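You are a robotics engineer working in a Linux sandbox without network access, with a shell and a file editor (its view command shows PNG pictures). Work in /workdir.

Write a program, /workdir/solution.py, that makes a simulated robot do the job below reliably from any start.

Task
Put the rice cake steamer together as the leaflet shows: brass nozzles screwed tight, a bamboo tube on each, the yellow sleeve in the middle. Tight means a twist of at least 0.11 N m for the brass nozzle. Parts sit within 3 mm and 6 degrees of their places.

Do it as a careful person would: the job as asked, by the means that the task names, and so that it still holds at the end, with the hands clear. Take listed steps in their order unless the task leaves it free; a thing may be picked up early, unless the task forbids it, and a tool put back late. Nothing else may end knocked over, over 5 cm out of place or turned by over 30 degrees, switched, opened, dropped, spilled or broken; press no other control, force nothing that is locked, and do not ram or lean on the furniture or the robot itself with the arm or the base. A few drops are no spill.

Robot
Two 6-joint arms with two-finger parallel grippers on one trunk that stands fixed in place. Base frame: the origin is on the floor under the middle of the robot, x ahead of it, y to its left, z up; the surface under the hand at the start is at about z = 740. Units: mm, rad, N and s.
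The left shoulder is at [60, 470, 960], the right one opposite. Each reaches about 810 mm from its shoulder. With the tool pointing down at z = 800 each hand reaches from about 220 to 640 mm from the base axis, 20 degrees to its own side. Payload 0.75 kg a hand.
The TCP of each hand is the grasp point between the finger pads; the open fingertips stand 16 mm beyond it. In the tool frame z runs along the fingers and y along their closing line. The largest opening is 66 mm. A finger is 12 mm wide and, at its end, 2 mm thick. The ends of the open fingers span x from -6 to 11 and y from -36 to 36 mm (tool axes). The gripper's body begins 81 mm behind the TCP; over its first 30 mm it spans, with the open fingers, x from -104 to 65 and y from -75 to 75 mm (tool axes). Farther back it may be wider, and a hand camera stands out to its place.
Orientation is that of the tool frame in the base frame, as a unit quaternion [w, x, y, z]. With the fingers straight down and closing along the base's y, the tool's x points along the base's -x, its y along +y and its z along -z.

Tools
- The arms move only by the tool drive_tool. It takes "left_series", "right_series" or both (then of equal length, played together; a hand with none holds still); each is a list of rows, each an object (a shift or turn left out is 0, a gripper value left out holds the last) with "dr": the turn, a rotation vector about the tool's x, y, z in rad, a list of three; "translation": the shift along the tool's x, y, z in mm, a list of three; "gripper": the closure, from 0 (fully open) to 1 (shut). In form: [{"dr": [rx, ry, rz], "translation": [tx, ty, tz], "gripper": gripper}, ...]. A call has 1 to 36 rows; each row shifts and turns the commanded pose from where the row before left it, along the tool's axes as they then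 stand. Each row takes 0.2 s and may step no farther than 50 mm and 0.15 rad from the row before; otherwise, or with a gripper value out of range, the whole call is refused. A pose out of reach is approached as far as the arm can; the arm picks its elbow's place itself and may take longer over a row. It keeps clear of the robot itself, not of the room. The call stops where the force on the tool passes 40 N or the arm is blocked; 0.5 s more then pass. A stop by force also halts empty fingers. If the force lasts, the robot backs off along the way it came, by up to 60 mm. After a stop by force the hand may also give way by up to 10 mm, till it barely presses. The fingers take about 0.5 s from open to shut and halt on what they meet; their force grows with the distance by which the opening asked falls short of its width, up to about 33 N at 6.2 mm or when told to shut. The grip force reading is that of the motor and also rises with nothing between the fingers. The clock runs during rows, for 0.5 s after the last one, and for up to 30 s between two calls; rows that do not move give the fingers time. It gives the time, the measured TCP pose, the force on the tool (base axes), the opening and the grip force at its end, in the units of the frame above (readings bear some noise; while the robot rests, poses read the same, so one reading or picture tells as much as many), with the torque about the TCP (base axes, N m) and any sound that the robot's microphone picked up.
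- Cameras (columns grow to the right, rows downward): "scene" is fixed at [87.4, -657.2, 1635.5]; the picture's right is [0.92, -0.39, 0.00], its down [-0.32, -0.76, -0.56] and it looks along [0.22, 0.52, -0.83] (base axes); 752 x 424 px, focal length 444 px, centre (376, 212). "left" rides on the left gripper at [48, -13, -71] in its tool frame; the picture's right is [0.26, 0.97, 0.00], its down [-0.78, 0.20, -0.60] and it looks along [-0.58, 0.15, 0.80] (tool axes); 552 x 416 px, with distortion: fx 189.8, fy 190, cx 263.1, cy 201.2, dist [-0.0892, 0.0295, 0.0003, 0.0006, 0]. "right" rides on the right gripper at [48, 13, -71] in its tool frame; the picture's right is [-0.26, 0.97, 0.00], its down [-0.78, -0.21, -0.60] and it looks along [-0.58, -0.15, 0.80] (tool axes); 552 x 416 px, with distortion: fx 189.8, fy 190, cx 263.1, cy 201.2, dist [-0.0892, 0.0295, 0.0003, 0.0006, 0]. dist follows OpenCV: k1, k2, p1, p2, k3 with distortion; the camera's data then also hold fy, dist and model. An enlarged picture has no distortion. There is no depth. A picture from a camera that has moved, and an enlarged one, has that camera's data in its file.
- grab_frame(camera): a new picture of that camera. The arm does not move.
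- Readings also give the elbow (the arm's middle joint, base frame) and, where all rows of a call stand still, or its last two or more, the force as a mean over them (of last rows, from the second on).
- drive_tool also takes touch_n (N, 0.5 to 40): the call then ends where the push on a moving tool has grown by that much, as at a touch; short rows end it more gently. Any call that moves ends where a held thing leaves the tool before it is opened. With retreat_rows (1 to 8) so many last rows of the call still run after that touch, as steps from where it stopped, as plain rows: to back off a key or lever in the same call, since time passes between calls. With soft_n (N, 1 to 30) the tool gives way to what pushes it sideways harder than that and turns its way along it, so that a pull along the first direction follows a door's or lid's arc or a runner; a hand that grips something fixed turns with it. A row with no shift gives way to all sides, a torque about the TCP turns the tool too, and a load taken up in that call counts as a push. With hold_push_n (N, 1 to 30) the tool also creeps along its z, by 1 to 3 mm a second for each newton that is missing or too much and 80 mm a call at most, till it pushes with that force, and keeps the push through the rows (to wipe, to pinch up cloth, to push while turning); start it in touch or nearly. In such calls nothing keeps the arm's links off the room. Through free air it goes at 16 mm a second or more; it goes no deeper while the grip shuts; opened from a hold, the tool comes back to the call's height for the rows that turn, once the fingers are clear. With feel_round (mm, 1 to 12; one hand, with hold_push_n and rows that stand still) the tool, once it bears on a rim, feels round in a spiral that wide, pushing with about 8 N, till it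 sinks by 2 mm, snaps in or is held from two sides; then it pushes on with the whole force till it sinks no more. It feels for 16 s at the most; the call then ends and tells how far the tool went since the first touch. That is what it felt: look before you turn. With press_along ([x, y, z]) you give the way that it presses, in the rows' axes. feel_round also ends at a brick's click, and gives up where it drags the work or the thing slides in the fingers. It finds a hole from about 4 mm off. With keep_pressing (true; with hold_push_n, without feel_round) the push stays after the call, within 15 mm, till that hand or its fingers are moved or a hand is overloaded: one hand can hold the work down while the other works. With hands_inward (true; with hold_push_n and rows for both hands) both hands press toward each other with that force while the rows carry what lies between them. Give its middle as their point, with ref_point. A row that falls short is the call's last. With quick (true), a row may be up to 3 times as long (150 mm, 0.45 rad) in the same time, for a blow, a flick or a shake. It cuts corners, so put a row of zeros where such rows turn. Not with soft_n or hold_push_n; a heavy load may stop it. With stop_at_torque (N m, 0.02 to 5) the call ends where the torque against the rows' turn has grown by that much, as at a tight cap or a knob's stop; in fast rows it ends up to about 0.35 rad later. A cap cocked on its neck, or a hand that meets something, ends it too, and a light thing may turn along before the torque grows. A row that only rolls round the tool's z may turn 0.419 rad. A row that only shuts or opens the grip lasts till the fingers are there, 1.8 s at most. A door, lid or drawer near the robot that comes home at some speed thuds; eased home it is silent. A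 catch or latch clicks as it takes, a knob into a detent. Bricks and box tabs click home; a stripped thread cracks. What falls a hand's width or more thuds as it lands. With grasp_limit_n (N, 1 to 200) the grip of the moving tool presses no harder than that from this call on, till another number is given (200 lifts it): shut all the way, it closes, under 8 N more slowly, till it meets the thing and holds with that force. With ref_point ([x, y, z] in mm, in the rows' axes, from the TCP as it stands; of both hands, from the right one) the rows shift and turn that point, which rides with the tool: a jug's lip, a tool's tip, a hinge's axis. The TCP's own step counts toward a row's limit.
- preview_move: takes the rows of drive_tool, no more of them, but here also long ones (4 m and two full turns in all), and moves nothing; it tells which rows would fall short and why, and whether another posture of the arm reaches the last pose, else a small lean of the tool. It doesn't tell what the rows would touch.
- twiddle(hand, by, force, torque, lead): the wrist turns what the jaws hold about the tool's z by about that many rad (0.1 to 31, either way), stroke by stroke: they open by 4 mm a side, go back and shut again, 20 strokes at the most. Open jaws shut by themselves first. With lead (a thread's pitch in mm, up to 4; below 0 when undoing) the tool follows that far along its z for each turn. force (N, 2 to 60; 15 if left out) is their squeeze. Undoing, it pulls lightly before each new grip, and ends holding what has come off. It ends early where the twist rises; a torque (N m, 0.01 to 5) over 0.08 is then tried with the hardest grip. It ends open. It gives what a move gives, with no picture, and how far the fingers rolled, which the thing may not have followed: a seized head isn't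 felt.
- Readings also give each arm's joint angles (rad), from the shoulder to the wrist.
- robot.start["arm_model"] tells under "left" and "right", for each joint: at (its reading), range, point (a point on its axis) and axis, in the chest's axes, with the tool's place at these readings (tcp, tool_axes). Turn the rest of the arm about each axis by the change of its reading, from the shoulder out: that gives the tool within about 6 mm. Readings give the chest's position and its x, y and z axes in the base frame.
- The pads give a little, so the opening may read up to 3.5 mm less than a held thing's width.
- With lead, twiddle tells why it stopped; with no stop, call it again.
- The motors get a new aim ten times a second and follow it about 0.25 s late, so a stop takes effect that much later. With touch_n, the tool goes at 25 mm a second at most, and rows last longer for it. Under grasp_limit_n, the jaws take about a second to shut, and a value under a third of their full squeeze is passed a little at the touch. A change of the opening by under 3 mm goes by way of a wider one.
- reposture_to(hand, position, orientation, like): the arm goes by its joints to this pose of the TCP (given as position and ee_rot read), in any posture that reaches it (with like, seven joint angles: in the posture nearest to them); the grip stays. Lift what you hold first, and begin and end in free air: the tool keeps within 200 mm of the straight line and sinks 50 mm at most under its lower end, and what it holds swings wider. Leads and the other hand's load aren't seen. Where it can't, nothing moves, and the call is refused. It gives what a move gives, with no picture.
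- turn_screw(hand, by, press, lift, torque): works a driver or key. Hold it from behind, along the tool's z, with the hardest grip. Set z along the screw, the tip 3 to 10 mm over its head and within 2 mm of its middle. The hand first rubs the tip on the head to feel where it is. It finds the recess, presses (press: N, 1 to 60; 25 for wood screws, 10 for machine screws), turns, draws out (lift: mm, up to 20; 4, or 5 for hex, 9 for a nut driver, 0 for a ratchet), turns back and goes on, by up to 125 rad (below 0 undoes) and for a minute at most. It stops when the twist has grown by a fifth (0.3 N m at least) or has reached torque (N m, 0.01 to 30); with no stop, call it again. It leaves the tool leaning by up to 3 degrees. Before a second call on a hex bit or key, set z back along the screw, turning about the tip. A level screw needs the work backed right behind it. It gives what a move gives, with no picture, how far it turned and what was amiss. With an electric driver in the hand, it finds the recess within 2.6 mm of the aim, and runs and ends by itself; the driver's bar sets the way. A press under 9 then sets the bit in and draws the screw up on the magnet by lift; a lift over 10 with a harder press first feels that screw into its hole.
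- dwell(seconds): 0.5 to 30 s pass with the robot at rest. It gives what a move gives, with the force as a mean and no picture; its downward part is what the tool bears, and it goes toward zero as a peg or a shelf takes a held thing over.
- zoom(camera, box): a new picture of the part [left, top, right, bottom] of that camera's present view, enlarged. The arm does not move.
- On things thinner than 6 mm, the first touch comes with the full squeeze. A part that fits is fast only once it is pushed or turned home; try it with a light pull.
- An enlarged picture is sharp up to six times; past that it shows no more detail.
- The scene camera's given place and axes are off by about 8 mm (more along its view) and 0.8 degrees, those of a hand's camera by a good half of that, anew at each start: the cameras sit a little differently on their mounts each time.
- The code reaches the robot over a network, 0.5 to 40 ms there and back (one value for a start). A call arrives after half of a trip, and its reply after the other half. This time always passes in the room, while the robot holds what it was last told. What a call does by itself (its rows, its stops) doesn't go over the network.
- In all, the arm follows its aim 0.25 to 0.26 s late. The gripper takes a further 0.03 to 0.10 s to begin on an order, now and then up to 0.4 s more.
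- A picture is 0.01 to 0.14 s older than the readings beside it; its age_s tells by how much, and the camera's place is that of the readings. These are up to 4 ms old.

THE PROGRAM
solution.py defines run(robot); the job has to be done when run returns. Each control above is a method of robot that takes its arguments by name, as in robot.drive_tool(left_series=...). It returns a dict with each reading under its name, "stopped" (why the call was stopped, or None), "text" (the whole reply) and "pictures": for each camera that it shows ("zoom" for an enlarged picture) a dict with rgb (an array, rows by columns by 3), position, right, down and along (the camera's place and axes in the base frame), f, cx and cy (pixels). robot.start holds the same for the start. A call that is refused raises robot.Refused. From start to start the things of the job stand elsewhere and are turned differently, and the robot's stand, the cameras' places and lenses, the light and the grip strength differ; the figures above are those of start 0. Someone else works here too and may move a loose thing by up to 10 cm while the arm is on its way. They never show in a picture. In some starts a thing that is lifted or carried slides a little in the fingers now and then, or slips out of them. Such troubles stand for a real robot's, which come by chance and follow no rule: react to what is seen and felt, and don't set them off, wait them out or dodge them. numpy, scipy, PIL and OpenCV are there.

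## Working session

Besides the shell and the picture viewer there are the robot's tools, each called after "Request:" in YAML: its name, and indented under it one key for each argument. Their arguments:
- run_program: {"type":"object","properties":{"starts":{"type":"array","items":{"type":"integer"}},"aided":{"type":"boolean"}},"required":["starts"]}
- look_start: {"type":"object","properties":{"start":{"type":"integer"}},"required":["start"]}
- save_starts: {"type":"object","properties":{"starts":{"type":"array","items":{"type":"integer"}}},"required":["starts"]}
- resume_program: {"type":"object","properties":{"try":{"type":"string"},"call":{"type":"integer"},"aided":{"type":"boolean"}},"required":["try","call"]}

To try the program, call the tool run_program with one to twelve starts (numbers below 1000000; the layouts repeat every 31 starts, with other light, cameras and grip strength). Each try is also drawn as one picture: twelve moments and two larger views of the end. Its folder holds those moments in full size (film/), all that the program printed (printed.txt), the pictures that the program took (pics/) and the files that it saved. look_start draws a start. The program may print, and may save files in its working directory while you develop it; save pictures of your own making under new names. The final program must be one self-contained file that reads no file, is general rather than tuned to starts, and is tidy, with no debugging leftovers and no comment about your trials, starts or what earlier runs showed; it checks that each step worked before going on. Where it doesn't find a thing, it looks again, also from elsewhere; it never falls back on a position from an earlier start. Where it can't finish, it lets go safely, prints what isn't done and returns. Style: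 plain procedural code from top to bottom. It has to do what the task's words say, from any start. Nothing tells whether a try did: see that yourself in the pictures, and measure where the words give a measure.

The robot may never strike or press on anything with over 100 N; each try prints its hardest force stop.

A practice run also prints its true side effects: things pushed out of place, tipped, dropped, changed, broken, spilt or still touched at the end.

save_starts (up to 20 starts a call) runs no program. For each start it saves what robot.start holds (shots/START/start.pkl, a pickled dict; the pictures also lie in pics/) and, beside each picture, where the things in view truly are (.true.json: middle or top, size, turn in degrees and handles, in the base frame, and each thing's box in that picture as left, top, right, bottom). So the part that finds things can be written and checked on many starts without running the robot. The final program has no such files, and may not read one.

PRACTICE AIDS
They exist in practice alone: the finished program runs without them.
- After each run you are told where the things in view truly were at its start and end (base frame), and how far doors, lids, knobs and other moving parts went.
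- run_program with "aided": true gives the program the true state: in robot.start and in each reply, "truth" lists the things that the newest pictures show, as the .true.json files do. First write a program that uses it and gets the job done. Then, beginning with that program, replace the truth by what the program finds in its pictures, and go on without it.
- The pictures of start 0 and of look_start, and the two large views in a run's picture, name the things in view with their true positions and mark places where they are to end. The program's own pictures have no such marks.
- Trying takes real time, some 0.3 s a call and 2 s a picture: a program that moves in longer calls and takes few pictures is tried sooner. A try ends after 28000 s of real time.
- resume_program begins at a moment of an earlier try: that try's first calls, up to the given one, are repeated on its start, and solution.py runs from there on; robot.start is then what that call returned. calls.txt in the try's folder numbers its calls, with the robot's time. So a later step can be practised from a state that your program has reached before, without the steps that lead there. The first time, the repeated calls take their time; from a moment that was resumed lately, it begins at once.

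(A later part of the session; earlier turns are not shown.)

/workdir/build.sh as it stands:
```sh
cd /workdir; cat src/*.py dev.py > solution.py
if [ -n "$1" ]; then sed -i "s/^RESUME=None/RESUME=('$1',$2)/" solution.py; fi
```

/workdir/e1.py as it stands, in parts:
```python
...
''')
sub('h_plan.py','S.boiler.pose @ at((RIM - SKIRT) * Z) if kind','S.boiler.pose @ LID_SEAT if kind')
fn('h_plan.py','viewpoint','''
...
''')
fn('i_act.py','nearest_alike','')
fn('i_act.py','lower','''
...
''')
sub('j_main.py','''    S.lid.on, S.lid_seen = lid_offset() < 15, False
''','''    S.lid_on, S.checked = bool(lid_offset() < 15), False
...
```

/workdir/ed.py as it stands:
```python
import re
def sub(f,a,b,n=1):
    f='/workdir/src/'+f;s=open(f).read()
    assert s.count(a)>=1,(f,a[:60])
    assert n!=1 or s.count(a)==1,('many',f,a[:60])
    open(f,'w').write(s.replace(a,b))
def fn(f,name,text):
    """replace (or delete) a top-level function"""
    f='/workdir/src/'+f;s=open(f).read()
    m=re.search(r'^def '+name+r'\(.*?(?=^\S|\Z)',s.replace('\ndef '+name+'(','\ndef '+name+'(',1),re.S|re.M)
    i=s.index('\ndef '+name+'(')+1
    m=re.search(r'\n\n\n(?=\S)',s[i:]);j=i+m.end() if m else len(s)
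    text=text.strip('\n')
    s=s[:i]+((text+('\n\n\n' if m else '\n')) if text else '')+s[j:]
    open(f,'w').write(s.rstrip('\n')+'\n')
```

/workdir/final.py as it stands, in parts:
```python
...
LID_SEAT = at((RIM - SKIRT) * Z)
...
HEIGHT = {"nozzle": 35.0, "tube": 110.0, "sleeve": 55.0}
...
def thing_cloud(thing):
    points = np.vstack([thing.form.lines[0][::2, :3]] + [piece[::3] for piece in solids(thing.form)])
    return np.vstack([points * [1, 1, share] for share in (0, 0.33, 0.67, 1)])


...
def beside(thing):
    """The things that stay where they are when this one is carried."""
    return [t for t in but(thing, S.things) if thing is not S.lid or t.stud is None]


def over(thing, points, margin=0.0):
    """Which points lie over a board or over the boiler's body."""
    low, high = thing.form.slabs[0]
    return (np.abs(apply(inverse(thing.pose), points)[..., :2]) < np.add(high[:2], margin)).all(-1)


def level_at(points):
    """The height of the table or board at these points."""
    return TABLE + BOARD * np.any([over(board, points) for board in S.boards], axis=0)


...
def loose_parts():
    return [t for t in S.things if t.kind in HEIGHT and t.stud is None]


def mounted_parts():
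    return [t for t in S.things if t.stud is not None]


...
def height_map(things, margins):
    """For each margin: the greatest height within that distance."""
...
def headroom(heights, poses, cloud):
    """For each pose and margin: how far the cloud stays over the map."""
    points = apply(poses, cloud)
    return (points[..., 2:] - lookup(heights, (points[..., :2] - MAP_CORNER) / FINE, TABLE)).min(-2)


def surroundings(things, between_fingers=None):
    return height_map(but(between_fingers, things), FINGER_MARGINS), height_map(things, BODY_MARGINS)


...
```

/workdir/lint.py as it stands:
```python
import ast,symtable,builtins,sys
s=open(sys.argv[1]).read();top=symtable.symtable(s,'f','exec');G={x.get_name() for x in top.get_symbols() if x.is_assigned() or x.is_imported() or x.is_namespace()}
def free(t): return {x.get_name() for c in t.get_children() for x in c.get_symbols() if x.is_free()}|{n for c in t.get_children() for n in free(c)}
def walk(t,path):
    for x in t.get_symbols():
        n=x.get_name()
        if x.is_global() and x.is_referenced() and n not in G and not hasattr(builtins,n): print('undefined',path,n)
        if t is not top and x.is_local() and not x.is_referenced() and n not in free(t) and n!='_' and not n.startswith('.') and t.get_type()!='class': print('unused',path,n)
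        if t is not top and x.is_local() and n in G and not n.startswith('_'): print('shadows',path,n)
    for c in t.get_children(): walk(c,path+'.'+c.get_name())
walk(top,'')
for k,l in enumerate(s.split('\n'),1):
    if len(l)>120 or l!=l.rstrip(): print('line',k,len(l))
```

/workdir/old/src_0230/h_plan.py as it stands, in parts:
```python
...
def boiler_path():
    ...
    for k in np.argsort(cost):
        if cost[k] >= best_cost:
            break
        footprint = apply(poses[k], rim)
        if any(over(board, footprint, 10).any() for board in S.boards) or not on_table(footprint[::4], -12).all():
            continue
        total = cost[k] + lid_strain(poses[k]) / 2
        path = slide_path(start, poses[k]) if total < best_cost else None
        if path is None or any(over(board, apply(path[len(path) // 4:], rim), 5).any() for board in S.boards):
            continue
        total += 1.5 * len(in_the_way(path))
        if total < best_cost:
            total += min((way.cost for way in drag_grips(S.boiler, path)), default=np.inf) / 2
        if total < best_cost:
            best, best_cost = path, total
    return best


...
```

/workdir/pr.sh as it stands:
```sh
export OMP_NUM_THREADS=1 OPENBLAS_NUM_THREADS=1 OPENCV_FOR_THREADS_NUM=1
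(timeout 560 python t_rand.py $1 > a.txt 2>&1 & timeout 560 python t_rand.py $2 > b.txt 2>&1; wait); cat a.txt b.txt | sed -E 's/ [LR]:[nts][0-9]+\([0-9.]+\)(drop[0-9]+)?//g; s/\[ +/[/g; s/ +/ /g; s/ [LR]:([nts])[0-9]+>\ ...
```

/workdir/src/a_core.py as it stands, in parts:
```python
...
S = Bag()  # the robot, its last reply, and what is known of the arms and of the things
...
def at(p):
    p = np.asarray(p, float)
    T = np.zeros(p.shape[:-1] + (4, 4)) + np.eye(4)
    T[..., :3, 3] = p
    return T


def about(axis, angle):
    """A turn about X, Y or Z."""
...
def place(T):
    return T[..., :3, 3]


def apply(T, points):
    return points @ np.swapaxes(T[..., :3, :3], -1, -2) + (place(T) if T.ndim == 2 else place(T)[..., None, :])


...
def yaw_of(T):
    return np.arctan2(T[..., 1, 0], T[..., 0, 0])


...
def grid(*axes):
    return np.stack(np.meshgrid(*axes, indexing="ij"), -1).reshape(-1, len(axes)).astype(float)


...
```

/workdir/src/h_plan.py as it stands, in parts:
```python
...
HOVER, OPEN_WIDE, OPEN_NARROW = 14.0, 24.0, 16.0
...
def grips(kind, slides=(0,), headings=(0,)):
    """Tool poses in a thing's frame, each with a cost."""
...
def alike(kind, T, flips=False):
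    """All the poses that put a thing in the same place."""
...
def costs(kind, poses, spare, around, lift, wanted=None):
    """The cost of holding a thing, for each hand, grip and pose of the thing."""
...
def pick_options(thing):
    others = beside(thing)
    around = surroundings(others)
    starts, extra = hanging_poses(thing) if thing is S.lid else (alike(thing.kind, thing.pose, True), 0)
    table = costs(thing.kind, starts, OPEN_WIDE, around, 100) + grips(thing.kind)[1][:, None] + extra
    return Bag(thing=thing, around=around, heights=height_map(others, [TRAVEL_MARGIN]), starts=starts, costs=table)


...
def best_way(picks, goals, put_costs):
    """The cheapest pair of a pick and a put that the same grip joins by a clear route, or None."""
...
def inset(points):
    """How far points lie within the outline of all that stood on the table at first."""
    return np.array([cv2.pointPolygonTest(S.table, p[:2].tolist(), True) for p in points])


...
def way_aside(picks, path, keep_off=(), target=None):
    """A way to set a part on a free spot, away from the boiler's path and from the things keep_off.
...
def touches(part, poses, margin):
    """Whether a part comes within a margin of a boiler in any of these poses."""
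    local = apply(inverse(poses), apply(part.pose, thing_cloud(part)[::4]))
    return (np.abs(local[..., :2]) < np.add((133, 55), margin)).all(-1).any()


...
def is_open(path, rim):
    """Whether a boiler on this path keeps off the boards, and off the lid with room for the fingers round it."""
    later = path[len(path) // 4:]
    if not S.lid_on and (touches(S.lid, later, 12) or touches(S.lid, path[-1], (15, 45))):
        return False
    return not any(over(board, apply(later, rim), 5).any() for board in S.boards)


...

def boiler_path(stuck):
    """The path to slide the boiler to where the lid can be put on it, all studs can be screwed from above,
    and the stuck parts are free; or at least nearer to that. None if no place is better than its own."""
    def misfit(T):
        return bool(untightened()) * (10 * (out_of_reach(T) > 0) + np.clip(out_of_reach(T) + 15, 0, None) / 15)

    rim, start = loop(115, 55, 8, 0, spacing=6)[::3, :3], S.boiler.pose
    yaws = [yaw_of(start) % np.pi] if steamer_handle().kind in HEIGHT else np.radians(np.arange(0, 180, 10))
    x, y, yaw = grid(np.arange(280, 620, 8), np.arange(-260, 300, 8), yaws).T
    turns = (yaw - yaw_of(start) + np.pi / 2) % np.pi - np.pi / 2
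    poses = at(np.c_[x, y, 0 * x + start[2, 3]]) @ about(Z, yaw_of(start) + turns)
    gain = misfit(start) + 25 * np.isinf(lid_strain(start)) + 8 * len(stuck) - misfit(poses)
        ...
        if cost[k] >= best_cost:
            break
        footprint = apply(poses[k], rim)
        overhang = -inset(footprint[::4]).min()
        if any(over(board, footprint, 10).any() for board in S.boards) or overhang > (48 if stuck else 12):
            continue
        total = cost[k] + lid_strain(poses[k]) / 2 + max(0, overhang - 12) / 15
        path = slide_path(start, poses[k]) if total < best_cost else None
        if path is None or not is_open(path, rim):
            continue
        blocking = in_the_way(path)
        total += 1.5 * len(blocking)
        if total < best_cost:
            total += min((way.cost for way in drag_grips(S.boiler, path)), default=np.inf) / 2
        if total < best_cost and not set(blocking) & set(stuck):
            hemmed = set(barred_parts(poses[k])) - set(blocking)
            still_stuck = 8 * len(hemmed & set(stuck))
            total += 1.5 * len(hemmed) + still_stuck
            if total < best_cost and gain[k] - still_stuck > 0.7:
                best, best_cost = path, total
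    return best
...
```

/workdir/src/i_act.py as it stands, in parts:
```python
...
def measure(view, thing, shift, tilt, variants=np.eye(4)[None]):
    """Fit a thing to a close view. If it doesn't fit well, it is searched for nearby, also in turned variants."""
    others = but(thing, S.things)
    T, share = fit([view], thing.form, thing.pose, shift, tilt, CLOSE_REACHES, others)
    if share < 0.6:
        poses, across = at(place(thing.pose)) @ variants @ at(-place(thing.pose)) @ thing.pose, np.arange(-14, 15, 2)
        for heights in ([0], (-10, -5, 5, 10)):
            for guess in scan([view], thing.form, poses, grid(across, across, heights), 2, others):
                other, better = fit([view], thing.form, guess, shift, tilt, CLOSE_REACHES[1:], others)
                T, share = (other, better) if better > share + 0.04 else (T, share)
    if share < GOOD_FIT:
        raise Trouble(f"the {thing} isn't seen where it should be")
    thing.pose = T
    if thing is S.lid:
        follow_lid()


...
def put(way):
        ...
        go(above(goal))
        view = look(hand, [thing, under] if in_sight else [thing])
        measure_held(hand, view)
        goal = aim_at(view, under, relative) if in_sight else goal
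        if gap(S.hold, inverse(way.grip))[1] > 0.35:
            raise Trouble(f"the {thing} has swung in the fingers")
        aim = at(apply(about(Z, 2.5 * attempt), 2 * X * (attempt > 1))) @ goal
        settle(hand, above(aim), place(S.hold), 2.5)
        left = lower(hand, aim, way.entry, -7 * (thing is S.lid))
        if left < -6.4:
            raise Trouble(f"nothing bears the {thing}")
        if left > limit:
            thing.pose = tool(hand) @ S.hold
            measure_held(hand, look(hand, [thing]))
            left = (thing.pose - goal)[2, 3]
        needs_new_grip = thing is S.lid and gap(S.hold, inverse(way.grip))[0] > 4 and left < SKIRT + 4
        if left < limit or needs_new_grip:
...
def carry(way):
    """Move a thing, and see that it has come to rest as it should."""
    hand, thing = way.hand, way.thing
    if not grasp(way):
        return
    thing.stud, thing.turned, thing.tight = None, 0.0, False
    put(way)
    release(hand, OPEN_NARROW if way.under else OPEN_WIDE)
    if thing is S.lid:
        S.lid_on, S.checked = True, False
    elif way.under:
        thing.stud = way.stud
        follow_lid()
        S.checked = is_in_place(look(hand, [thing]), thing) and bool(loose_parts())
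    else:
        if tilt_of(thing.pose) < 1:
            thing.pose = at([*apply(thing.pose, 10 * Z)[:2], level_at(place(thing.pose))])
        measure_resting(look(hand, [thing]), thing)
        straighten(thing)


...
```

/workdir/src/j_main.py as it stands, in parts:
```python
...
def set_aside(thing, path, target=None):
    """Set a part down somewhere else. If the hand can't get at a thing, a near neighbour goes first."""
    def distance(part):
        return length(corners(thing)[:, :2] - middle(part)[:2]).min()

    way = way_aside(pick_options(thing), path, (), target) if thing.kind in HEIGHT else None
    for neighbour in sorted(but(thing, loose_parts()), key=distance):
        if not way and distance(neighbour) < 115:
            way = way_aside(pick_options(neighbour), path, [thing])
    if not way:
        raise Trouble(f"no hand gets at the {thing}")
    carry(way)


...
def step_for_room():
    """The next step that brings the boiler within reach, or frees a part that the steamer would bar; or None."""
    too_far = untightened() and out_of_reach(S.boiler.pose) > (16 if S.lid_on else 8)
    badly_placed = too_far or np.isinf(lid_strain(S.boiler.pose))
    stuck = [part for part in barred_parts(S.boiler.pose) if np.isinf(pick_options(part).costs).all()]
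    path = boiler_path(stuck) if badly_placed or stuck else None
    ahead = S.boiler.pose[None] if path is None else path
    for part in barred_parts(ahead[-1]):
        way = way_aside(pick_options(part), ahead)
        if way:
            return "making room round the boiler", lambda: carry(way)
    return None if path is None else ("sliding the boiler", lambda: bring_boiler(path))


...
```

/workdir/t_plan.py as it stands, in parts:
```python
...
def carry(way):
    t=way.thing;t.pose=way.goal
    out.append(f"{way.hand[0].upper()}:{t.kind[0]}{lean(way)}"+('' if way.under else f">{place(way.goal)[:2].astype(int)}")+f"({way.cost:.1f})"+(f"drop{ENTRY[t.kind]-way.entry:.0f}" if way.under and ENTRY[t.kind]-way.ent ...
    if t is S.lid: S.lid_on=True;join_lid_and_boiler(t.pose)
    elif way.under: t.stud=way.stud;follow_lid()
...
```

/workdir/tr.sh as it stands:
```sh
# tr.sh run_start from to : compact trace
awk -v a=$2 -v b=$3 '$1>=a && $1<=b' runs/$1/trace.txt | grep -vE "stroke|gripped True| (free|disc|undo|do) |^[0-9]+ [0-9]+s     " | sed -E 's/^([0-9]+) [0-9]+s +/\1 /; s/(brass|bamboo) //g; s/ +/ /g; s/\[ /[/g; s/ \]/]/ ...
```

```bash
cd /workdir; python - <<'E'
from ed import *
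fn('h_plan.py','is_open','''
def lid_blocks(lid, path):
    """Whether a lid that lies so is on the boiler's path, or leaves no room for the fingers at its end."""
    return not S.lid_on and (touches(lid, path[len(path) // 4:], 12) or touches(lid, path[-1], (15, 45)))


def way_for_lid(path, target=None):
    """A way to lay the lid on a level spot off the boiler's path, from which it can go on to the path's end."""
    picks, cloud = pick_options(S.lid), thing_cloud(S.lid)
    spots = grid(np.arange(300, 620, 15), np.arange(-560, 580, 15), [0])
    spots[:, 2] = level_at(spots)
    poses = np.vstack(at(spots)[:, None] @ about(Z, np.radians(range(0, 180, 15))))
    feet = apply(poses, grid((-70, 70), (-40, 40), [0]))
    level = (level_at(feet) == feet[..., 2]).all(1)
    free = headroom(picks.heights, poses[level], cloud[cloud[:, 2] == 0][::2])[:, 0] > -1
    poses = [T for T, foot in zip(poses[level][free], feet[level][free]) if inset(foot).min() > 25
             and not touches(Bag(form=S.lid.form, pose=T), path, (25, 55))]
    if not poses:
        return None
    goals = np.vstack([alike("lid", T) for T in poses[::len(poses) // 200 + 1]])
    seats = alike("lid", path[-1] @ LID_SEAT)
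    to_seat = target.costs if target else costs("lid", seats, OPEN_NARROW, surroundings([]), 40)
    to_lay = costs("lid", goals, OPEN_WIDE, picks.around, 100)
    onward = (to_lay + (to_seat.min(2) + grips("lid")[1])[..., None]).min((0, 1))
    way = best_way(picks, goals, to_lay + onward)
    if way:
        way.under, way.entry = None, 0
    return way
''')
sub('h_plan.py','''        if path is None or not is_open(path, rim):
''','''        if path is None or any(over(board, apply(path[len(path) // 4:], rim), 5).any() for board in S.boards):
''')
sub('h_plan.py','''def boiler_path(stuck):
    """The path to slide the boiler to where the lid can be put on it, all studs can be screwed from above,
    and the stuck parts are free; or at least nearer to that. None if no place is better than its own."""
''','''def boiler_path(stuck, lid_cost):
    """The path to slide the boiler to where the lid can be put on it, all studs can be screwed from above,
    and the stuck parts are free; or at least nearer to that. None if no place is better than its own.

    lid_cost is the cost of having to lay the lid aside first."""
''')
sub('h_plan.py','''        total += 1.5 * len(blocking)
''','''        total += 1.5 * len(blocking) + (lid_cost if lid_blocks(S.lid, path) else 0)
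''')
sub('j_main.py','''    path = boiler_path(stuck) if badly_placed or stuck else None
''','''    path = boiler_path(stuck, 2) if badly_placed or stuck else None
    if path is not None and lid_blocks(path):
        way = way_for_lid(path)
        if way:
            return "laying the lid aside", lambda: carry(way)
        path = boiler_path(stuck, np.inf)
''')
fn('h_plan.py','lid_blocks','''
def lid_blocks(path):
    """Whether the lid lies on the boiler's path, or would have no room for the fingers beside its end."""
    return not S.lid_on and (touches(S.lid, path[len(path) // 4:], 12) or touches(S.lid, path[-1], (15, 45)))
''')
sub('h_plan.py','lid_blocks(S.lid, path)','lid_blocks(path)')
sub('j_main.py','''    """Set a part down somewhere else. If''','''    """Set a thing down somewhere else. If''')
sub('j_main.py','''If the hand can't get at a thing, a''','''If the hand can't get at it, a''')
sub('j_main.py','''way = way_aside(pick_options(thing), path, (), target) if thing.kind in HEIGHT else None''','''way = way_for_lid(path, target) if thing is S.lid else way_aside(pick_options(thing), path, (), target)''')
sub('i_act.py','''    if thing is S.lid:
        S.lid_on, S.checked = True, False''','''    if way.under is S.boiler:
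        S.lid_on, S.checked = True, False''')
sub('i_act.py','''            thing.pose = at([*apply(thing.pose, 10 * Z)[:2], level_at(place(thing.pose))])
''','''            x, y, _ = apply(thing.pose, 10 * Z)
            thing.pose = at([x, y, level_at(place(thing.pose))]) @ about(Z, yaw_of(thing.pose))
''')
sub('i_act.py','''-7 * (thing is S.lid))''','''-7 * (under is S.boiler))''')
E
grep -n "def yaw_of" -A3 src/a_core.py
sed -i 's/    if t is S.lid: S.lid_on=True/    if way.under is S.boiler: S.lid_on=True/' t_plan.py
sh pr.sh "L24 $(seq -s ' ' 0 14)" "$(seq -s ' ' 15 30)"
```

```text
88:def yaw_of(T):
89-    return np.arctan2(T[..., 1, 0], T[..., 0, 0])
90-
91-
L24 B [559 25] 99 L [395 163] 87 15s L:l0>[510 325](0.1) s> n> L:drag24x-38>[408 28]y100(2.4)b L:l0(0.3) far-9
0 B [517 5] 79 L [547 258] 13 11s s> t> n> n> R:drag24x3>[375 -12]y90(1.8)b L:l0(0.4) far-16
1 B [441 -40] 94 L [426 248] 73 6s L:l20(1.5) s> far7
2 B [505 10] 97 L [437 284] 92 8s s> t> n> L:drag24x3>[376 12]y90(1.2)b L:l0(0.3) far-16
3 B [532 79] 155 L [304 10] 91 43s L:drag24x3>[472 35]y90(1.2)b L:l0(0.4) L:drag0x-0>[384 -20]y90(0.0)l far-17
4 B [474 -125] 90 L [442 100] 167 6s R:drag0x-0>[392 -116]y90(0.0)b L:l30(3.6) s> far-33
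5 B [505 -13] 176 L [530 175] 159 5s n> R:drag12x-2>[376 -28]y90(1.7)b L:l0(0.4) far-29
6 B [441 -40] 94 L [315 236] 91 5s n> L:l20(1.6) far7
7 B [475 -69] 94 L [314 130] 87 11s L:l0>[420 280](0.6) R:drag0x-0>[384 -27]y100(0.0)b L:l0(0.9) s> far-24
8 B [474 -125] 90 L [334 -126] 88 9s L:l30>[420 190](3.1) R:drag0x-0>[320 -100]y90(0.0)b L:l10(1.3) far-61
9 B [518 58] 79 L [375 -1] 82 10s L:l0>[435 355](0.3) n> L:drag12x2>[384 20]y90(0.6)b L:l0(0.3) far-17
10 B [482 -34] 131 L [594 219] 81 7s s> R:drag0x0>[408 -28]y80(0.0)b L:l0(0.5) far-9
11 B [439 24] 86 L [588 244] 101 7s n> L:drag0x-0>[383 20]y90(0.0)b L:l0(0.1) far-17
12 B [540 125] 90 L [362 294] 95 14s n> L:drag0x-0>[400 75]y10(0.0)b L:l0(0.4) far-13
13 B [490 -75] 90 L [327 -81] 87 87s R:drag12x2>[496 -44]y90(0.6)b R:drag12x2>[496 -116]y90(0.6)b s> R:drag0x-0>[496 -140]y90(0.0)b R:l0(0.4) R:drag0x-0>[344 -44]y90(0.0)l far-45
14 B [439 24] 86 L [590 -72] 91 5s L:drag0x-0>[392 28]y100(0.0)b R:l30(2.9) far-19
15 B [475 -69] 94 L [424 193] 95 14s L:l0>[480 265](0.3) t> R:drag0x-0>[392 -28]y90(0.0)b L:l0(0.6) far-19
16 B [499 -30] 87 L [319 227] 87 10s n> R:drag0x35>[392 -44]y90(1.2)b L:l10(1.1) far-18
17 B [476 -59] 138 L [418 235] 105 8s s> n> R:drag0x-0>[384 -43]y80(0.0)b L:l0(0.7) far-14
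18 B [490 -75] 90 L [339 -138] 101 41s R:drag0x-0>[488 -52]y100(0.0)b R:l0(0.3) R:drag0x-0>[376 -92]y30(0.0)l far-13
19 B [513 -132] 169 L [503 149] 32 10s L:l0>[525 250](0.2) t> n> R:drag0x0>[400 -27]y80(0.5)b L:l0(0.4) far-14
20 B [490 -75] 90 L [355 113] 84 59s t> t> t> R:drag0x0>[400 -116]y20(0.0)b R:l30(2.0) far-17
21 B [436 77] 95 L [585 7] 91 11s s> FAIL no hand gets at the lid far28
22 B [557 -12] 81 L [372 7] 93 51s n> R:drag35x-5>[544 -36]y90(2.3)b R:l20(1.2) R:drag20x-3>[384 -20]y90(1.1)l far-17
23 B [482 -120] 88 L [335 -125] 82 27s R:drag0x-0>[496 -180]y80(0.0)b R:l0(0.2) n> t> far2
24 B [504 -15] 95 L [364 148] 78 18s s> L:l0>[420 280](0.1) R:drag24x3>[383 -20]y90(1.2)b L:l0(0.4) far-17
25 B [462 -96] 86 L [450 128] 21 6s L:l0>[510 235](0.6) R:drag0x-0>[383 -52]y100(0.0)b L:l10(0.9) far-22
26 B [457 6] 45 L [493 296] 91 5s L:drag0x-0>[391 19]y60(0.0)b L:l0(0.2) far-13
27 B [482 -120] 88 L [333 -182] 95 42s t> R:drag0x-0>[496 -156]y100(0.0)b R:l0(0.2) n> far-1
28 B [505 -13] 176 L [565 173] 86 6s n> R:drag12x-2>[376 -28]y90(1.7)b L:l0(0.2) far-29
29 B [475 -69] 94 L [455 193] 150 9s t> R:drag0x-0>[392 -44]y90(0.0)b L:l10(0.8) far-18
30 B [451 20] 148 L [438 261] 35 7s L:drag12x-2>[376 27]y30(0.6)b L:l0(0.2) far-17
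```

```bash
cd /workdir; python - <<'E'
from ed import *
fn('j_main.py','what_is_left','''
def what_is_left():
    left = [] if S.lid_on and (S.checked or mounted_parts()) else ["the lid isn't on"]
    left += [f"a {part} isn't on" for part in loose_parts()]
    left += ["a nozzle isn't tight" for part in mounted_parts() if part.kind == "nozzle" and not part.tight]
    return ", ".join(left) or "the last check and the clearing of the hands"
''')
E
sed -i 's/^OVER=5/OVER=0/' dev.py; grep -n "^OVER\|^FAKE\|^DROPS" dev.py; sh build.sh
```

```text
108:DROPS=0
129:FAKE=0
144:OVER=0
```

Request:
run_program:
  starts: [24,55]
  aided: true

```text
start 24: the program ran to its end; ended at 1052 s after 827 calls; force stops 0; side effects: none; picture: runs/037_start24/film.png
truly, at the start (base frame, mm): steamer boiler middle [559.0, 25.0, 772.0], turned -81.0 degrees; steamer lid middle [395.0, 163.0, 762.0], turned -93.0 degrees; bamboo tube middle [592.0, -210.0, 795.0], turned -50.0 degrees; red rattan sleeve middle [322.0, -29.0, 767.0], turned 58.0 degrees; bamboo tube middle [560.0, -398.0, 795.0], turned 114.0 degrees; yellow rattan sleeve middle [426.0, -105.0, 767.0], turned -106.0 degrees; bamboo tube middle [353.0, -389.0, 795.0], turned -10.0 degrees; green rattan sleeve middle [474.0, -344.0, 777.0], turned 50.0 degrees; brass nozzle middle [325.0, 357.0, 757.0], turned -66.0 degrees; brass nozzle middle [412.0, 460.0, 767.0], turned -73.0 degrees; brass nozzle middle [405.0, -13.0, 757.0], turned -67.0 degrees; tube board middle [460.0, -255.0, 756.0], turned -90.0 degrees; nozzle board middle [474.0, 327.0, 756.0], turned -89.0 degrees
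truly, at the end (base frame, mm): steamer boiler middle [406.0, 29.0, 772.0], turned -80.0 degrees; steamer lid middle [405.0, 29.0, 811.0], turned -80.0 degrees; bamboo tube middle [392.0, 98.0, 875.0], turned 4.0 degrees; red rattan sleeve middle [392.0, 99.0, 848.0], turned 48.0 degrees; bamboo tube middle [404.0, 29.0, 875.0], turned -167.0 degrees; yellow rattan sleeve middle [405.0, 29.0, 848.0], turned -87.0 degrees; bamboo tube middle [418.0, -40.0, 875.0], turned 80.0 degrees; green rattan sleeve middle [418.0, -40.0, 848.0], turned 60.0 degrees; brass nozzle middle [393.0, 98.0, 826.0], turned -96.0 degrees; brass nozzle middle [405.0, 29.0, 826.0], turned -125.0 degrees; brass nozzle middle [417.0, -40.0, 826.0], turned -68.0 degrees; nozzle board middle [474.0, 327.0, 756.0], turned -89.0 degrees; tube board middle [460.0, -255.0, 756.0], turned -90.0 degrees
The steamer is put together.
time 1052 cpu 44 MB 251

start 55: the program ran to its end; ended at 1408 s after 1072 calls; force stops 0; side effects: none; picture: runs/037_start55/film.png
truly, at the start (base frame, mm): steamer boiler middle [559.0, 25.0, 772.0], turned -81.0 degrees; steamer lid middle [395.0, 163.0, 762.0], turned -93.0 degrees; bamboo tube middle [592.0, -210.0, 795.0], turned -50.0 degrees; red rattan sleeve middle [322.0, -29.0, 767.0], turned 58.0 degrees; bamboo tube middle [560.0, -398.0, 795.0], turned 114.0 degrees; yellow rattan sleeve middle [426.0, -105.0, 767.0], turned -106.0 degrees; bamboo tube middle [353.0, -389.0, 795.0], turned -10.0 degrees; green rattan sleeve middle [474.0, -344.0, 777.0], turned 50.0 degrees; brass nozzle middle [325.0, 357.0, 757.0], turned -66.0 degrees; brass nozzle middle [412.0, 460.0, 767.0], turned -73.0 degrees; brass nozzle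 middle [405.0, -13.0, 757.0], turned -67.0 degrees; nozzle board middle [474.0, 327.0, 756.0], turned -89.0 degrees; tube board middle [460.0, -255.0, 756.0], turned -90.0 degrees
truly, at the end (base frame, mm): steamer boiler middle [408.0, 19.0, 772.0], turned -81.0 degrees; steamer lid middle [408.0, 18.0, 811.0], turned 98.0 degrees; bamboo tube middle [398.0, 87.0, 875.0], turned -39.0 degrees; red rattan sleeve middle [397.0, 87.0, 848.0], turned 53.0 degrees; bamboo tube middle [407.0, 18.0, 875.0], turned 119.0 degrees; yellow rattan sleeve middle [408.0, 18.0, 848.0], turned -97.0 degrees; bamboo tube middle [419.0, -51.0, 875.0], turned -22.0 degrees; green rattan sleeve middle [419.0, -51.0, 848.0], turned 59.0 degrees; brass nozzle middle [408.0, 18.0, 826.0], turned -97.0 degrees; brass nozzle middle [397.0, 87.0, 826.0], turned -160.0 degrees; brass nozzle middle [418.0, -51.0, 826.0], turned -74.0 degrees; nozzle board middle [474.0, 327.0, 756.0], turned -89.0 degrees; tube board middle [460.0, -255.0, 756.0], turned -90.0 degrees
While making room round the boiler: the right arm stopped in row 8 (right hand): the held thing left the tool; the commanded pose is now the measured one.
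While putting the nozzles on: the right arm stopped in row 8 (right hand): the held thing left the tool; the commanded pose is now the measured one.
While putting the nozzles on: the left arm stopped in row 3 (left hand): the held thing left the tool; the commanded pose is now the measured one.
The steamer is put together.
time 1408 cpu 80 MB 256
```

```bash
cd /workdir; sh tr.sh 037_start24 60 260; echo; sh tr.sh 037_start55 60 100
```

```text
61 SURVEY 0 [[0.5,-0.0,-0.1,-1.6,-2.5,-1.3],[-1.0,-0.2,-0.0,3.1,0.3,5.0]]
61 STEP laying the lid aside 
61 grasp left lid lean 0 cost 0.2 [395.9 165.4 745.2] z[-1.4 -3.] yaw87 to [510. 325. 750.] yaw90
65 meas lid [395.7 166.8 745.8] z[-2. -3.3] yaw87 d [-0.2 1.4 0.6] 0.80 TRUE [395,163,762] -93 T3
76 meas lid [513.2 322.2 767.4] z[-0.1 0.4] yaw89 d [0.5 -1.1 0.8] 0.76 TRUE [513,320,782] -90 T1
82 lowered -0.7 in 5 at entry 2.1 end 1.5 [-1.6,0.6,1.9]
86 meas lid [510.8 326.3 749.6] z[-0.4 -0.1] yaw90 d [0.1 0. -0.4] 0.81 TRUE [511,323,764] -90 T0
86 STEP making room round the boiler 
86 grasp right yellow sleeve lean 40 cost 0.6 [426. -104.5 740.] yaw110 to [420. -180. 750.] yaw110
92 meas yellow sleeve [425.5 -104.2 739.7] yaw0 d [-0.5 0.4 -0.3] 0.74 TRUE [426,-105,767] -106 T0
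100 meas yellow sleeve [420. -178.9 768.] z[-1.6 1.7] yaw109 d [-0.1 0.5 -0.4] 0.82 TRUE [420,-180,796] -107 T1
105 lowered 0.2 in 4 at entry 2.4 end 2.4 [0.1,0.1,2.2]
109 meas yellow sleeve [417.8 -181.5 750.2] yaw110 d [0.1 -1.2 0.2] 0.75 TRUE [418,-182,777] -106 T0
109 STEP making room round the boiler 
109 grasp right nozzle lean 10 cost 2.7 [405.8 -12.2 740.] yaw40 to [390. -285. 750.5] yaw20
115 meas nozzle [405.5 -11. 739.7] yaw-0 d [-0.3 1.3 -0.3] 0.86 TRUE [405,-13,757] -67 T0
123 meas nozzle [389.6 -284.4 765.] z[-0.9 -0.6] yaw19 d [-0.5 0. 0.2] 0.83 TRUE [389,-286,783] -87 T1
129 lowered -0.4 in 5 at entry 1.4 end 1.4 [-4.5,-3.0,1.0]
133 meas nozzle [389. -285.7 749.7] yaw20 d [0.1 0.1 -0.3] 0.86 TRUE [388,-287,767] -87 T0
133 STEP sliding the boiler 
133 grasp left boiler lean 24 cost 2.4 [560.1 26.7 740.] yaw98 to 
139 meas boiler [558.7 27.3 740.3] yaw98 d [-1.4 0.6 0.3] 0.73 TRUE [559,25,772] -81 T0
154 meas boiler [407.1 27.9 737.4] yaw100 d [-0.7 -1.9 -2.6] 0.65 TRUE [408,26,772] -79 T0
154 STEP lid on 
154 grasp left lid lean 0 cost 0.3 [510.8 326.3 750.] yaw90 to [407.1 27.9 794.4] yaw100
158 meas lid [510.1 324.6 749.8] z[-0.3 -0.2] yaw90 d [-0.7 -1.7 -0.2] 0.78 TRUE [511,323,764] -90 T0
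167 meas boiler [407.6 27. 736.8] yaw101 d [0.6 -1. -0.6] 0.70 TRUE [408,26,772] -79 T0
171 meas lid [407.2 26.4 816.3] z[0.1 0.4] yaw100 d [-0. 0.6 -0.2] 0.76 TRUE [408,25,832] -79 T1
181 lowered 1.3 in 10 at entry 0.9 end 0.9 [2.4,-3.2,12.4]
183 STEP checking the steamer lid 2.2
187 meas lid [407.8 28. 797.4] z[0.4 -0.3] yaw101 d [-0.4 1. 2.] 0.64 TRUE [409,26,811] -79 T0
187 seated True 1.1 0.5 [408.6 29.2 740.] yaw101 TRUE [408,26,772] -79 T0
187 STEP nozzles on lid 0.0
187 grasp right nozzle lean 0 cost 0.3 [389. -285.7 750.] yaw-90 to [421.3 -40.7 813.5] yaw-70
192 meas nozzle [387.6 -287.5 749.6] yaw20 d [-1.4 -1.8 -0.4] 0.83 TRUE [388,-287,767] -87 T0
201 meas nozzle [425.4 -44.2 833.4] z[-0.6 1.] yaw-70 d [-0.5 -0.1 -0.3] 0.75 TRUE [426,-43,852] -67 T1
201 meas lid [408.5 25.7 796.3] z[0.1 -0.1] yaw101 d [0.7 -2.3 -0.7] 0.74 TRUE [409,26,811] -79 T0
212 lowered -0.2 in 9 at entry 0.4 end 0.7 [4.5,3.5,8.1]
216 in place nozzle True 0.87 TRUE [422,-43,831] -67 T0
216 STEP screwing a nozzle tight lid 2.4
222 meas nozzle [420.3 -42.2 812.9] z[-0.2 -0.] yaw101 d [-1.8 0.7 0.3] 0.91 TRUE [422,-43,831] -67 T0
244 meas nozzle [420.6 -40.9 811.7] z[-0.1 -0.1] yaw101 d [0.3 1.4 -1.2] 0.90 TRUE [422,-42,829] -8 T0

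61 SURVEY 0 [[0.5,0.0,-0.0,-1.5,-2.3,-1.2],[-1.0,-0.3,-0.0,3.1,0.3,5.1]]
61 STEP sliding the boiler 
61 grasp left boiler lean 24 cost 2.6 [559.6 26.7 740.] yaw98 to 
65 meas boiler [559.4 25.9 739.5] yaw99 d [-0.2 -0.8 -0.5] 0.74 TRUE [559,25,772] -81 T0
82 meas boiler [553.2 47.6 737.9] yaw79 d [1.7 1.9 -2.1] 0.66 TRUE [552,45,772] -100 T0
82 STEP laying the lid aside 
82 grasp left lid lean 0 cost 0.3 [396. 165.5 745.8] z[-1.7 -3.3] yaw87 to [450. 325. 750.] yaw45
86 meas lid [396.1 164.8 745.6] z[-1.8 -3.4] yaw87 d [0.1 -0.7 -0.1] 0.70 TRUE [395,163,762] -93 T3
99 meas lid [453.2 325.1 766.4] z[-0.7 0.4] yaw44 d [0.8 -0.8 -1.6] 0.64 TRUE [453,325,782] -135 T1
```

```bash
cd /workdir; python - <<'E'
from ed import *
sub('h_plan.py','''    picks, cloud = pick_options(S.lid), thing_cloud(S.lid)
''','''    picks, underside = pick_options(S.lid), grid(np.linspace(-117, 117, 13), np.linspace(-58, 58, 7), [0])
''')
sub('h_plan.py','''headroom(picks.heights, poses[level], cloud[cloud[:, 2] == 0][::2])''','''headroom(height_map(beside(S.lid), [14]), poses[level], underside)''')
E
sh pr.sh "L24 3 7 8 9" "15 19 20 24 25"; cat src/*.py > solution.py; python lint.py solution.py | grep -v "^unused\|^shadows"; cp solution.py final.py; python -c "import solution"; awk 'length>120' solution.py | wc -l
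```

```text
L24 B [559 25] 99 L [395 163] 87 18s L:l0>[510 325](0.1) s> n> L:drag24x-38>[408 28]y100(2.4)b L:l0(0.3) far-9
3 B [532 79] 155 L [304 10] 91 49s L:drag24x3>[472 35]y90(1.2)b L:l0(0.4) L:drag0x-0>[384 -20]y90(0.0)l far-17
7 B [475 -69] 94 L [314 130] 87 9s L:l0>[435 280](0.6) R:drag0x-0>[384 -27]y100(0.0)b L:l0(0.9) s> far-24
8 B [474 -125] 90 L [334 -126] 88 9s L:l30>[375 130](3.1) R:drag0x-0>[320 -100]y90(0.0)b L:l10(1.3) far-61
9 B [518 58] 79 L [375 -1] 82 10s L:l0>[480 355](0.3) n> L:drag12x2>[384 20]y90(0.6)b L:l0(0.3) far-17
15 B [475 -69] 94 L [424 193] 95 17s L:l0>[465 265](0.3) t> R:drag0x-0>[392 -28]y90(0.0)b L:l0(0.6) far-19
19 B [513 -132] 169 L [503 149] 32 12s L:l0>[525 250](0.2) t> n> R:drag0x0>[400 -27]y80(0.5)b L:l0(0.4) far-14
20 B [490 -75] 90 L [355 113] 84 61s t> t> t> R:drag0x0>[400 -116]y20(0.0)b R:l30(2.0) far-17
24 B [504 -15] 95 L [364 148] 78 11s L:l0>[420 325](0.2) R:drag24x3>[399 28]y100(1.2)b L:l0(0.4) far-14
25 B [462 -96] 86 L [450 128] 21 7s L:l0>[495 250](0.6) R:drag0x-0>[383 -52]y100(0.0)b L:l10(0.9) far-22
0
```

Request:
run_program:
  starts: [25,26,27,28,29,30]
  aided: false

```text
start 25: the program ran to its end; ended at 1369 s after 1030 calls; force stops 0; side effects: none; picture: runs/038_start25/film.png
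truly, at the start (base frame, mm): steamer boiler middle [496.0, -21.0, 772.0], turned 168.0 degrees; steamer lid middle [531.0, 252.0, 764.0], turned -86.0 degrees; bamboo tube middle [454.0, -269.0, 805.0], turned -31.0 degrees; red rattan sleeve middle [359.0, -194.0, 767.0], turned 96.0 degrees; bamboo tube middle [505.0, -257.0, 805.0], turned 123.0 degrees; yellow rattan sleeve middle [616.0, -207.0, 767.0], turned 127.0 degrees; bamboo tube middle [606.0, -299.0, 795.0], turned 43.0 degrees; green rattan sleeve middle [486.0, -198.0, 767.0], turned -14.0 degrees; brass nozzle middle [370.0, 313.0, 767.0], turned -62.0 degrees; brass nozzle middle [412.0, 126.0, 767.0], turned -143.0 degrees; brass nozzle middle [640.0, 245.0, 757.0], turned 28.0 degrees; nozzle board middle [491.0, 249.0, 756.0], turned -86.0 degrees; tube board middle [454.0, -354.0, 756.0], turned -91.0 degrees
truly, at the end (base frame, mm): steamer boiler middle [409.0, -27.0, 772.0], turned -111.0 degrees; steamer lid middle [408.0, -27.0, 811.0], turned -112.0 degrees; bamboo tube middle [408.0, -27.0, 875.0], turned 10.0 degrees; red rattan sleeve middle [435.0, 38.0, 848.0], turned 117.0 degrees; bamboo tube middle [382.0, -93.0, 875.0], turned 156.0 degrees; yellow rattan sleeve middle [408.0, -28.0, 848.0], turned 127.0 degrees; bamboo tube middle [434.0, 38.0, 875.0], turned 64.0 degrees; green rattan sleeve middle [382.0, -92.0, 848.0], turned -13.0 degrees; brass nozzle middle [408.0, -27.0, 826.0], turned 162.0 degrees; brass nozzle middle [382.0, -92.0, 826.0], turned -74.0 degrees; brass nozzle middle [434.0, 38.0, 826.0], turned -50.0 degrees; tube board middle [454.0, -354.0, 756.0], turned -91.0 degrees
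While sliding the boiler: the boiler isn't seen where it should be.
While putting the nozzles on: the left arm stopped in row 9 (left hand): the held thing left the tool; the commanded pose is now the measured one.
While putting the nozzles on: the left arm stopped in row 9 (left hand): the held thing left the tool; the commanded pose is now the measured one.
The steamer is put together.

start 26: the program ran to its end; ended at 948 s after 757 calls; force stops 0; side effects: none; picture: runs/038_start26/film.png
truly, at the start (base frame, mm): steamer boiler middle [485.0, 24.0, 772.0], turned -154.0 degrees; steamer lid middle [489.0, 322.0, 764.0], turned -90.0 degrees; bamboo tube middle [335.0, -199.0, 795.0], turned 28.0 degrees; red rattan sleeve middle [505.0, -261.0, 777.0], turned -5.0 degrees; bamboo tube middle [370.0, -416.0, 795.0], turned -169.0 degrees; yellow rattan sleeve middle [378.0, -265.0, 777.0], turned 64.0 degrees; bamboo tube middle [424.0, -387.0, 795.0], turned -54.0 degrees; green rattan sleeve middle [483.0, -399.0, 767.0], turned -25.0 degrees; brass nozzle middle [305.0, 420.0, 757.0], turned 131.0 degrees; brass nozzle middle [361.0, 490.0, 757.0], turned 82.0 degrees; brass nozzle middle [396.0, 240.0, 767.0], turned -110.0 degrees; nozzle board middle [449.0, 322.0, 756.0], turned -90.0 degrees; tube board middle [460.0, -255.0, 756.0], turned -90.0 degrees
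truly, at the end (base frame, mm): steamer boiler middle [365.0, 23.0, 772.0], turned -89.0 degrees; steamer lid middle [365.0, 24.0, 811.0], turned -89.0 degrees; bamboo tube middle [364.0, 93.0, 875.0], turned 110.0 degrees; red rattan sleeve middle [363.0, 94.0, 848.0], turned 46.0 degrees; bamboo tube middle [366.0, -47.0, 875.0], turned -91.0 degrees; yellow rattan sleeve middle [364.0, 25.0, 848.0], turned 113.0 degrees; bamboo tube middle [364.0, 24.0, 875.0], turned 45.0 degrees; green rattan sleeve middle [367.0, -48.0, 848.0], turned 5.0 degrees; brass nozzle middle [364.0, 94.0, 826.0], turned 93.0 degrees; brass nozzle middle [365.0, 24.0, 826.0], turned 9.0 degrees; brass nozzle middle [366.0, -46.0, 826.0], turned -172.0 degrees; nozzle board middle [449.0, 322.0, 756.0], turned -90.0 degrees; tube board middle [460.0, -255.0, 756.0], turned -90.0 degrees
The steamer is put together.

start 27: the program ran to its end; ended at 1025 s after 819 calls; force stops 0; side effects: none; picture: runs/038_start27/film.png
truly, at the start (base frame, mm): steamer boiler middle [534.0, -30.0, 772.0], turned -84.0 degrees; steamer lid middle [472.0, 392.0, 764.0], turned -91.0 degrees; bamboo tube middle [342.0, -288.0, 805.0], turned 134.0 degrees; red rattan sleeve middle [525.0, -445.0, 767.0], turned -22.0 degrees; bamboo tube middle [364.0, 7.0, 795.0], turned -31.0 degrees; yellow rattan sleeve middle [344.0, -114.0, 767.0], turned -115.0 degrees; bamboo tube middle [428.0, -67.0, 795.0], turned 67.0 degrees; green rattan sleeve middle [303.0, -377.0, 777.0], turned -107.0 degrees; brass nozzle middle [284.0, 167.0, 757.0], turned 107.0 degrees; brass nozzle middle [307.0, 332.0, 764.0], turned 141.0 degrees; brass nozzle middle [277.0, 48.0, 757.0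], turned 135.0 degrees; nozzle board middle [443.0, 308.0, 756.0], turned -94.0 degrees; tube board middle [410.0, -305.0, 756.0], turned -90.0 degrees
truly, at the end (base frame, mm): steamer boiler middle [387.0, 29.0, 772.0], turned -71.0 degrees; steamer lid middle [387.0, 29.0, 811.0], turned -71.0 degrees; bamboo tube middle [409.0, -37.0, 875.0], turned 114.0 degrees; red rattan sleeve middle [364.0, 95.0, 848.0], turned 38.0 degrees; bamboo tube middle [364.0, 95.0, 875.0], turned -20.0 degrees; yellow rattan sleeve middle [387.0, 28.0, 848.0], turned -106.0 degrees; bamboo tube middle [387.0, 29.0, 875.0], turned 33.0 degrees; green rattan sleeve middle [410.0, -37.0, 848.0], turned -107.0 degrees; brass nozzle middle [387.0, 29.0, 826.0], turned 105.0 degrees; brass nozzle middle [364.0, 95.0, 826.0], turned -136.0 degrees; brass nozzle middle [410.0, -37.0, 826.0], turned 110.0 degrees; tube board middle [410.0, -305.0, 756.0], turned -90.0 degrees; nozzle board middle [443.0, 308.0, 756.0], turned -94.0 degrees
The steamer is put together.

start 28: the program ran to its end; ended at 1180 s after 911 calls; force stops 0; side effects: none; picture: runs/038_start28/film.png
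truly, at the start (base frame, mm): steamer boiler middle [563.0, -90.0, 772.0], turned -93.0 degrees; steamer lid middle [514.0, 306.0, 764.0], turned -93.0 degrees; bamboo tube middle [595.0, -309.0, 795.0], turned -162.0 degrees; red rattan sleeve middle [380.0, -196.0, 759.0], turned -1.0 degrees; bamboo tube middle [586.0, -371.0, 795.0], turned 129.0 degrees; yellow rattan sleeve middle [397.0, -77.0, 767.0], turned -16.0 degrees; bamboo tube middle [322.0, -325.0, 795.0], turned 53.0 degrees; green rattan sleeve middle [364.0, -413.0, 777.0], turned 24.0 degrees; brass nozzle middle [357.0, 375.0, 763.0], turned -64.0 degrees; brass nozzle middle [334.0, 184.0, 763.0], turned 71.0 degrees; brass nozzle middle [430.0, -9.0, 757.0], turned -64.0 degrees; nozzle board middle [475.0, 225.0, 756.0], turned -90.0 degrees; tube board middle [460.0, -355.0, 756.0], turned -90.0 degrees
truly, at the end (base frame, mm): steamer boiler middle [381.0, -43.0, 772.0], turned -90.0 degrees; steamer lid middle [381.0, -43.0, 811.0], turned -90.0 degrees; bamboo tube middle [381.0, 27.0, 875.0], turned -115.0 degrees; red rattan sleeve middle [381.0, 27.0, 848.0], turned 14.0 degrees; bamboo tube middle [382.0, -43.0, 875.0], turned 174.0 degrees; yellow rattan sleeve middle [382.0, -42.0, 848.0], turned 55.0 degrees; bamboo tube middle [382.0, -113.0, 875.0], turned 112.0 degrees; green rattan sleeve middle [382.0, -114.0, 848.0], turned 34.0 degrees; brass nozzle middle [381.0, 27.0, 826.0], turned -154.0 degrees; brass nozzle middle [381.0, -43.0, 826.0], turned -168.0 degrees; brass nozzle middle [381.0, -113.0, 826.0], turned -84.0 degrees; tube board middle [459.0, -355.0, 756.0], turned -90.0 degrees
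While putting the sleeves on: the yellow sleeve isn't seen where it should be.
The steamer is put together.

start 29: the program ran to its end; ended at 1085 s after 835 calls; force stops 0; side effects: none; picture: runs/038_start29/film.png
truly, at the start (base frame, mm): steamer boiler middle [516.0, 7.0, 772.0], turned -91.0 degrees; steamer lid middle [526.0, 376.0, 764.0], turned -80.0 degrees; bamboo tube middle [535.0, -336.0, 805.0], turned -21.0 degrees; red rattan sleeve middle [404.0, -55.0, 767.0], turned 180.0 degrees; bamboo tube middle [610.0, -178.0, 795.0], turned -95.0 degrees; yellow rattan sleeve middle [394.0, 69.0, 767.0], turned 149.0 degrees; bamboo tube middle [403.0, -125.0, 795.0], turned -178.0 degrees; green rattan sleeve middle [474.0, -399.0, 767.0], turned 149.0 degrees; brass nozzle middle [335.0, 367.0, 757.0], turned 128.0 degrees; brass nozzle middle [639.0, 138.0, 757.0], turned 92.0 degrees; brass nozzle middle [324.0, -53.0, 757.0], turned -76.0 degrees; tube board middle [460.0, -255.0, 756.0], turned -90.0 degrees
truly, at the end (base frame, mm): steamer boiler middle [398.0, 17.0, 772.0], turned -71.0 degrees; steamer lid middle [398.0, 18.0, 811.0], turned -71.0 degrees; bamboo tube middle [398.0, 18.0, 875.0], turned -24.0 degrees; red rattan sleeve middle [376.0, 85.0, 848.0], turned 25.0 degrees; bamboo tube middle [376.0, 84.0, 875.0], turned -54.0 degrees; yellow rattan sleeve middle [397.0, 18.0, 848.0], turned -12.0 degrees; bamboo tube middle [421.0, -48.0, 875.0], turned 143.0 degrees; green rattan sleeve middle [420.0, -49.0, 848.0], turned 159.0 degrees; brass nozzle middle [398.0, 18.0, 826.0], turned 96.0 degrees; brass nozzle middle [375.0, 84.0, 826.0], turned 41.0 degrees; brass nozzle middle [421.0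, -48.0, 826.0], turned -88.0 degrees; nozzle board middle [487.0, 369.0, 756.0], turned -80.0 degrees; tube board middle [460.0, -255.0, 756.0], turned -90.0 degrees
The steamer is put together.

start 30: the program ran to its end; ended at 909 s after 739 calls; force stops 0; side effects: none; picture: runs/038_start30/film.png
truly, at the start (base frame, mm): steamer boiler middle [452.0, 66.0, 772.0], turned 132.0 degrees; steamer lid middle [465.0, 375.0, 764.0], turned -90.0 degrees; bamboo tube middle [535.0, -206.0, 795.0], turned 34.0 degrees; red rattan sleeve middle [271.0, -7.0, 767.0], turned -4.0 degrees; bamboo tube middle [331.0, -210.0, 805.0], turned 92.0 degrees; yellow rattan sleeve middle [558.0, -151.0, 767.0], turned 9.0 degrees; bamboo tube middle [330.0, -357.0, 795.0], turned 158.0 degrees; green rattan sleeve middle [378.0, -136.0, 777.0], turned 41.0 degrees; brass nozzle middle [281.0, 403.0, 762.0], turned 24.0 degrees; brass nozzle middle [337.0, 507.0, 767.0], turned 109.0 degrees; brass nozzle middle [577.0, 246.0, 757.0], turned -101.0 degrees; tube board middle [410.0, -205.0, 756.0], turned -90.0 degrees
truly, at the end (base frame, mm): steamer boiler middle [381.0, 42.0, 772.0], turned 101.0 degrees; steamer lid middle [380.0, 41.0, 811.0], turned -79.0 degrees; bamboo tube middle [367.0, 111.0, 875.0], turned 111.0 degrees; red rattan sleeve middle [367.0, 111.0, 848.0], turned -14.0 degrees; bamboo tube middle [379.0, 40.0, 875.0], turned 154.0 degrees; yellow rattan sleeve middle [379.0, 40.0, 848.0], turned 29.0 degrees; bamboo tube middle [393.0, -28.0, 875.0], turned -124.0 degrees; green rattan sleeve middle [393.0, -29.0, 848.0], turned 31.0 degrees; brass nozzle middle [367.0, 110.0, 826.0], turned 104.0 degrees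; brass nozzle middle [380.0, 41.0, 826.0], turned 51.0 degrees; brass nozzle middle [393.0, -28.0, 826.0], turned -131.0 degrees; nozzle board middle [425.0, 375.0, 756.0], turned -90.0 degrees; red tea towel middle [452.0, -696.0, 762.0]; tube board middle [410.0, -205.0, 756.0], turned -90.0 degrees
The steamer is put together.
```

```bash
cd /workdir; cmp solution.py final.py && cmp solution.py runs/038_start25/solution.py && echo same; cp final.py final_038.py
```

```text
same
```

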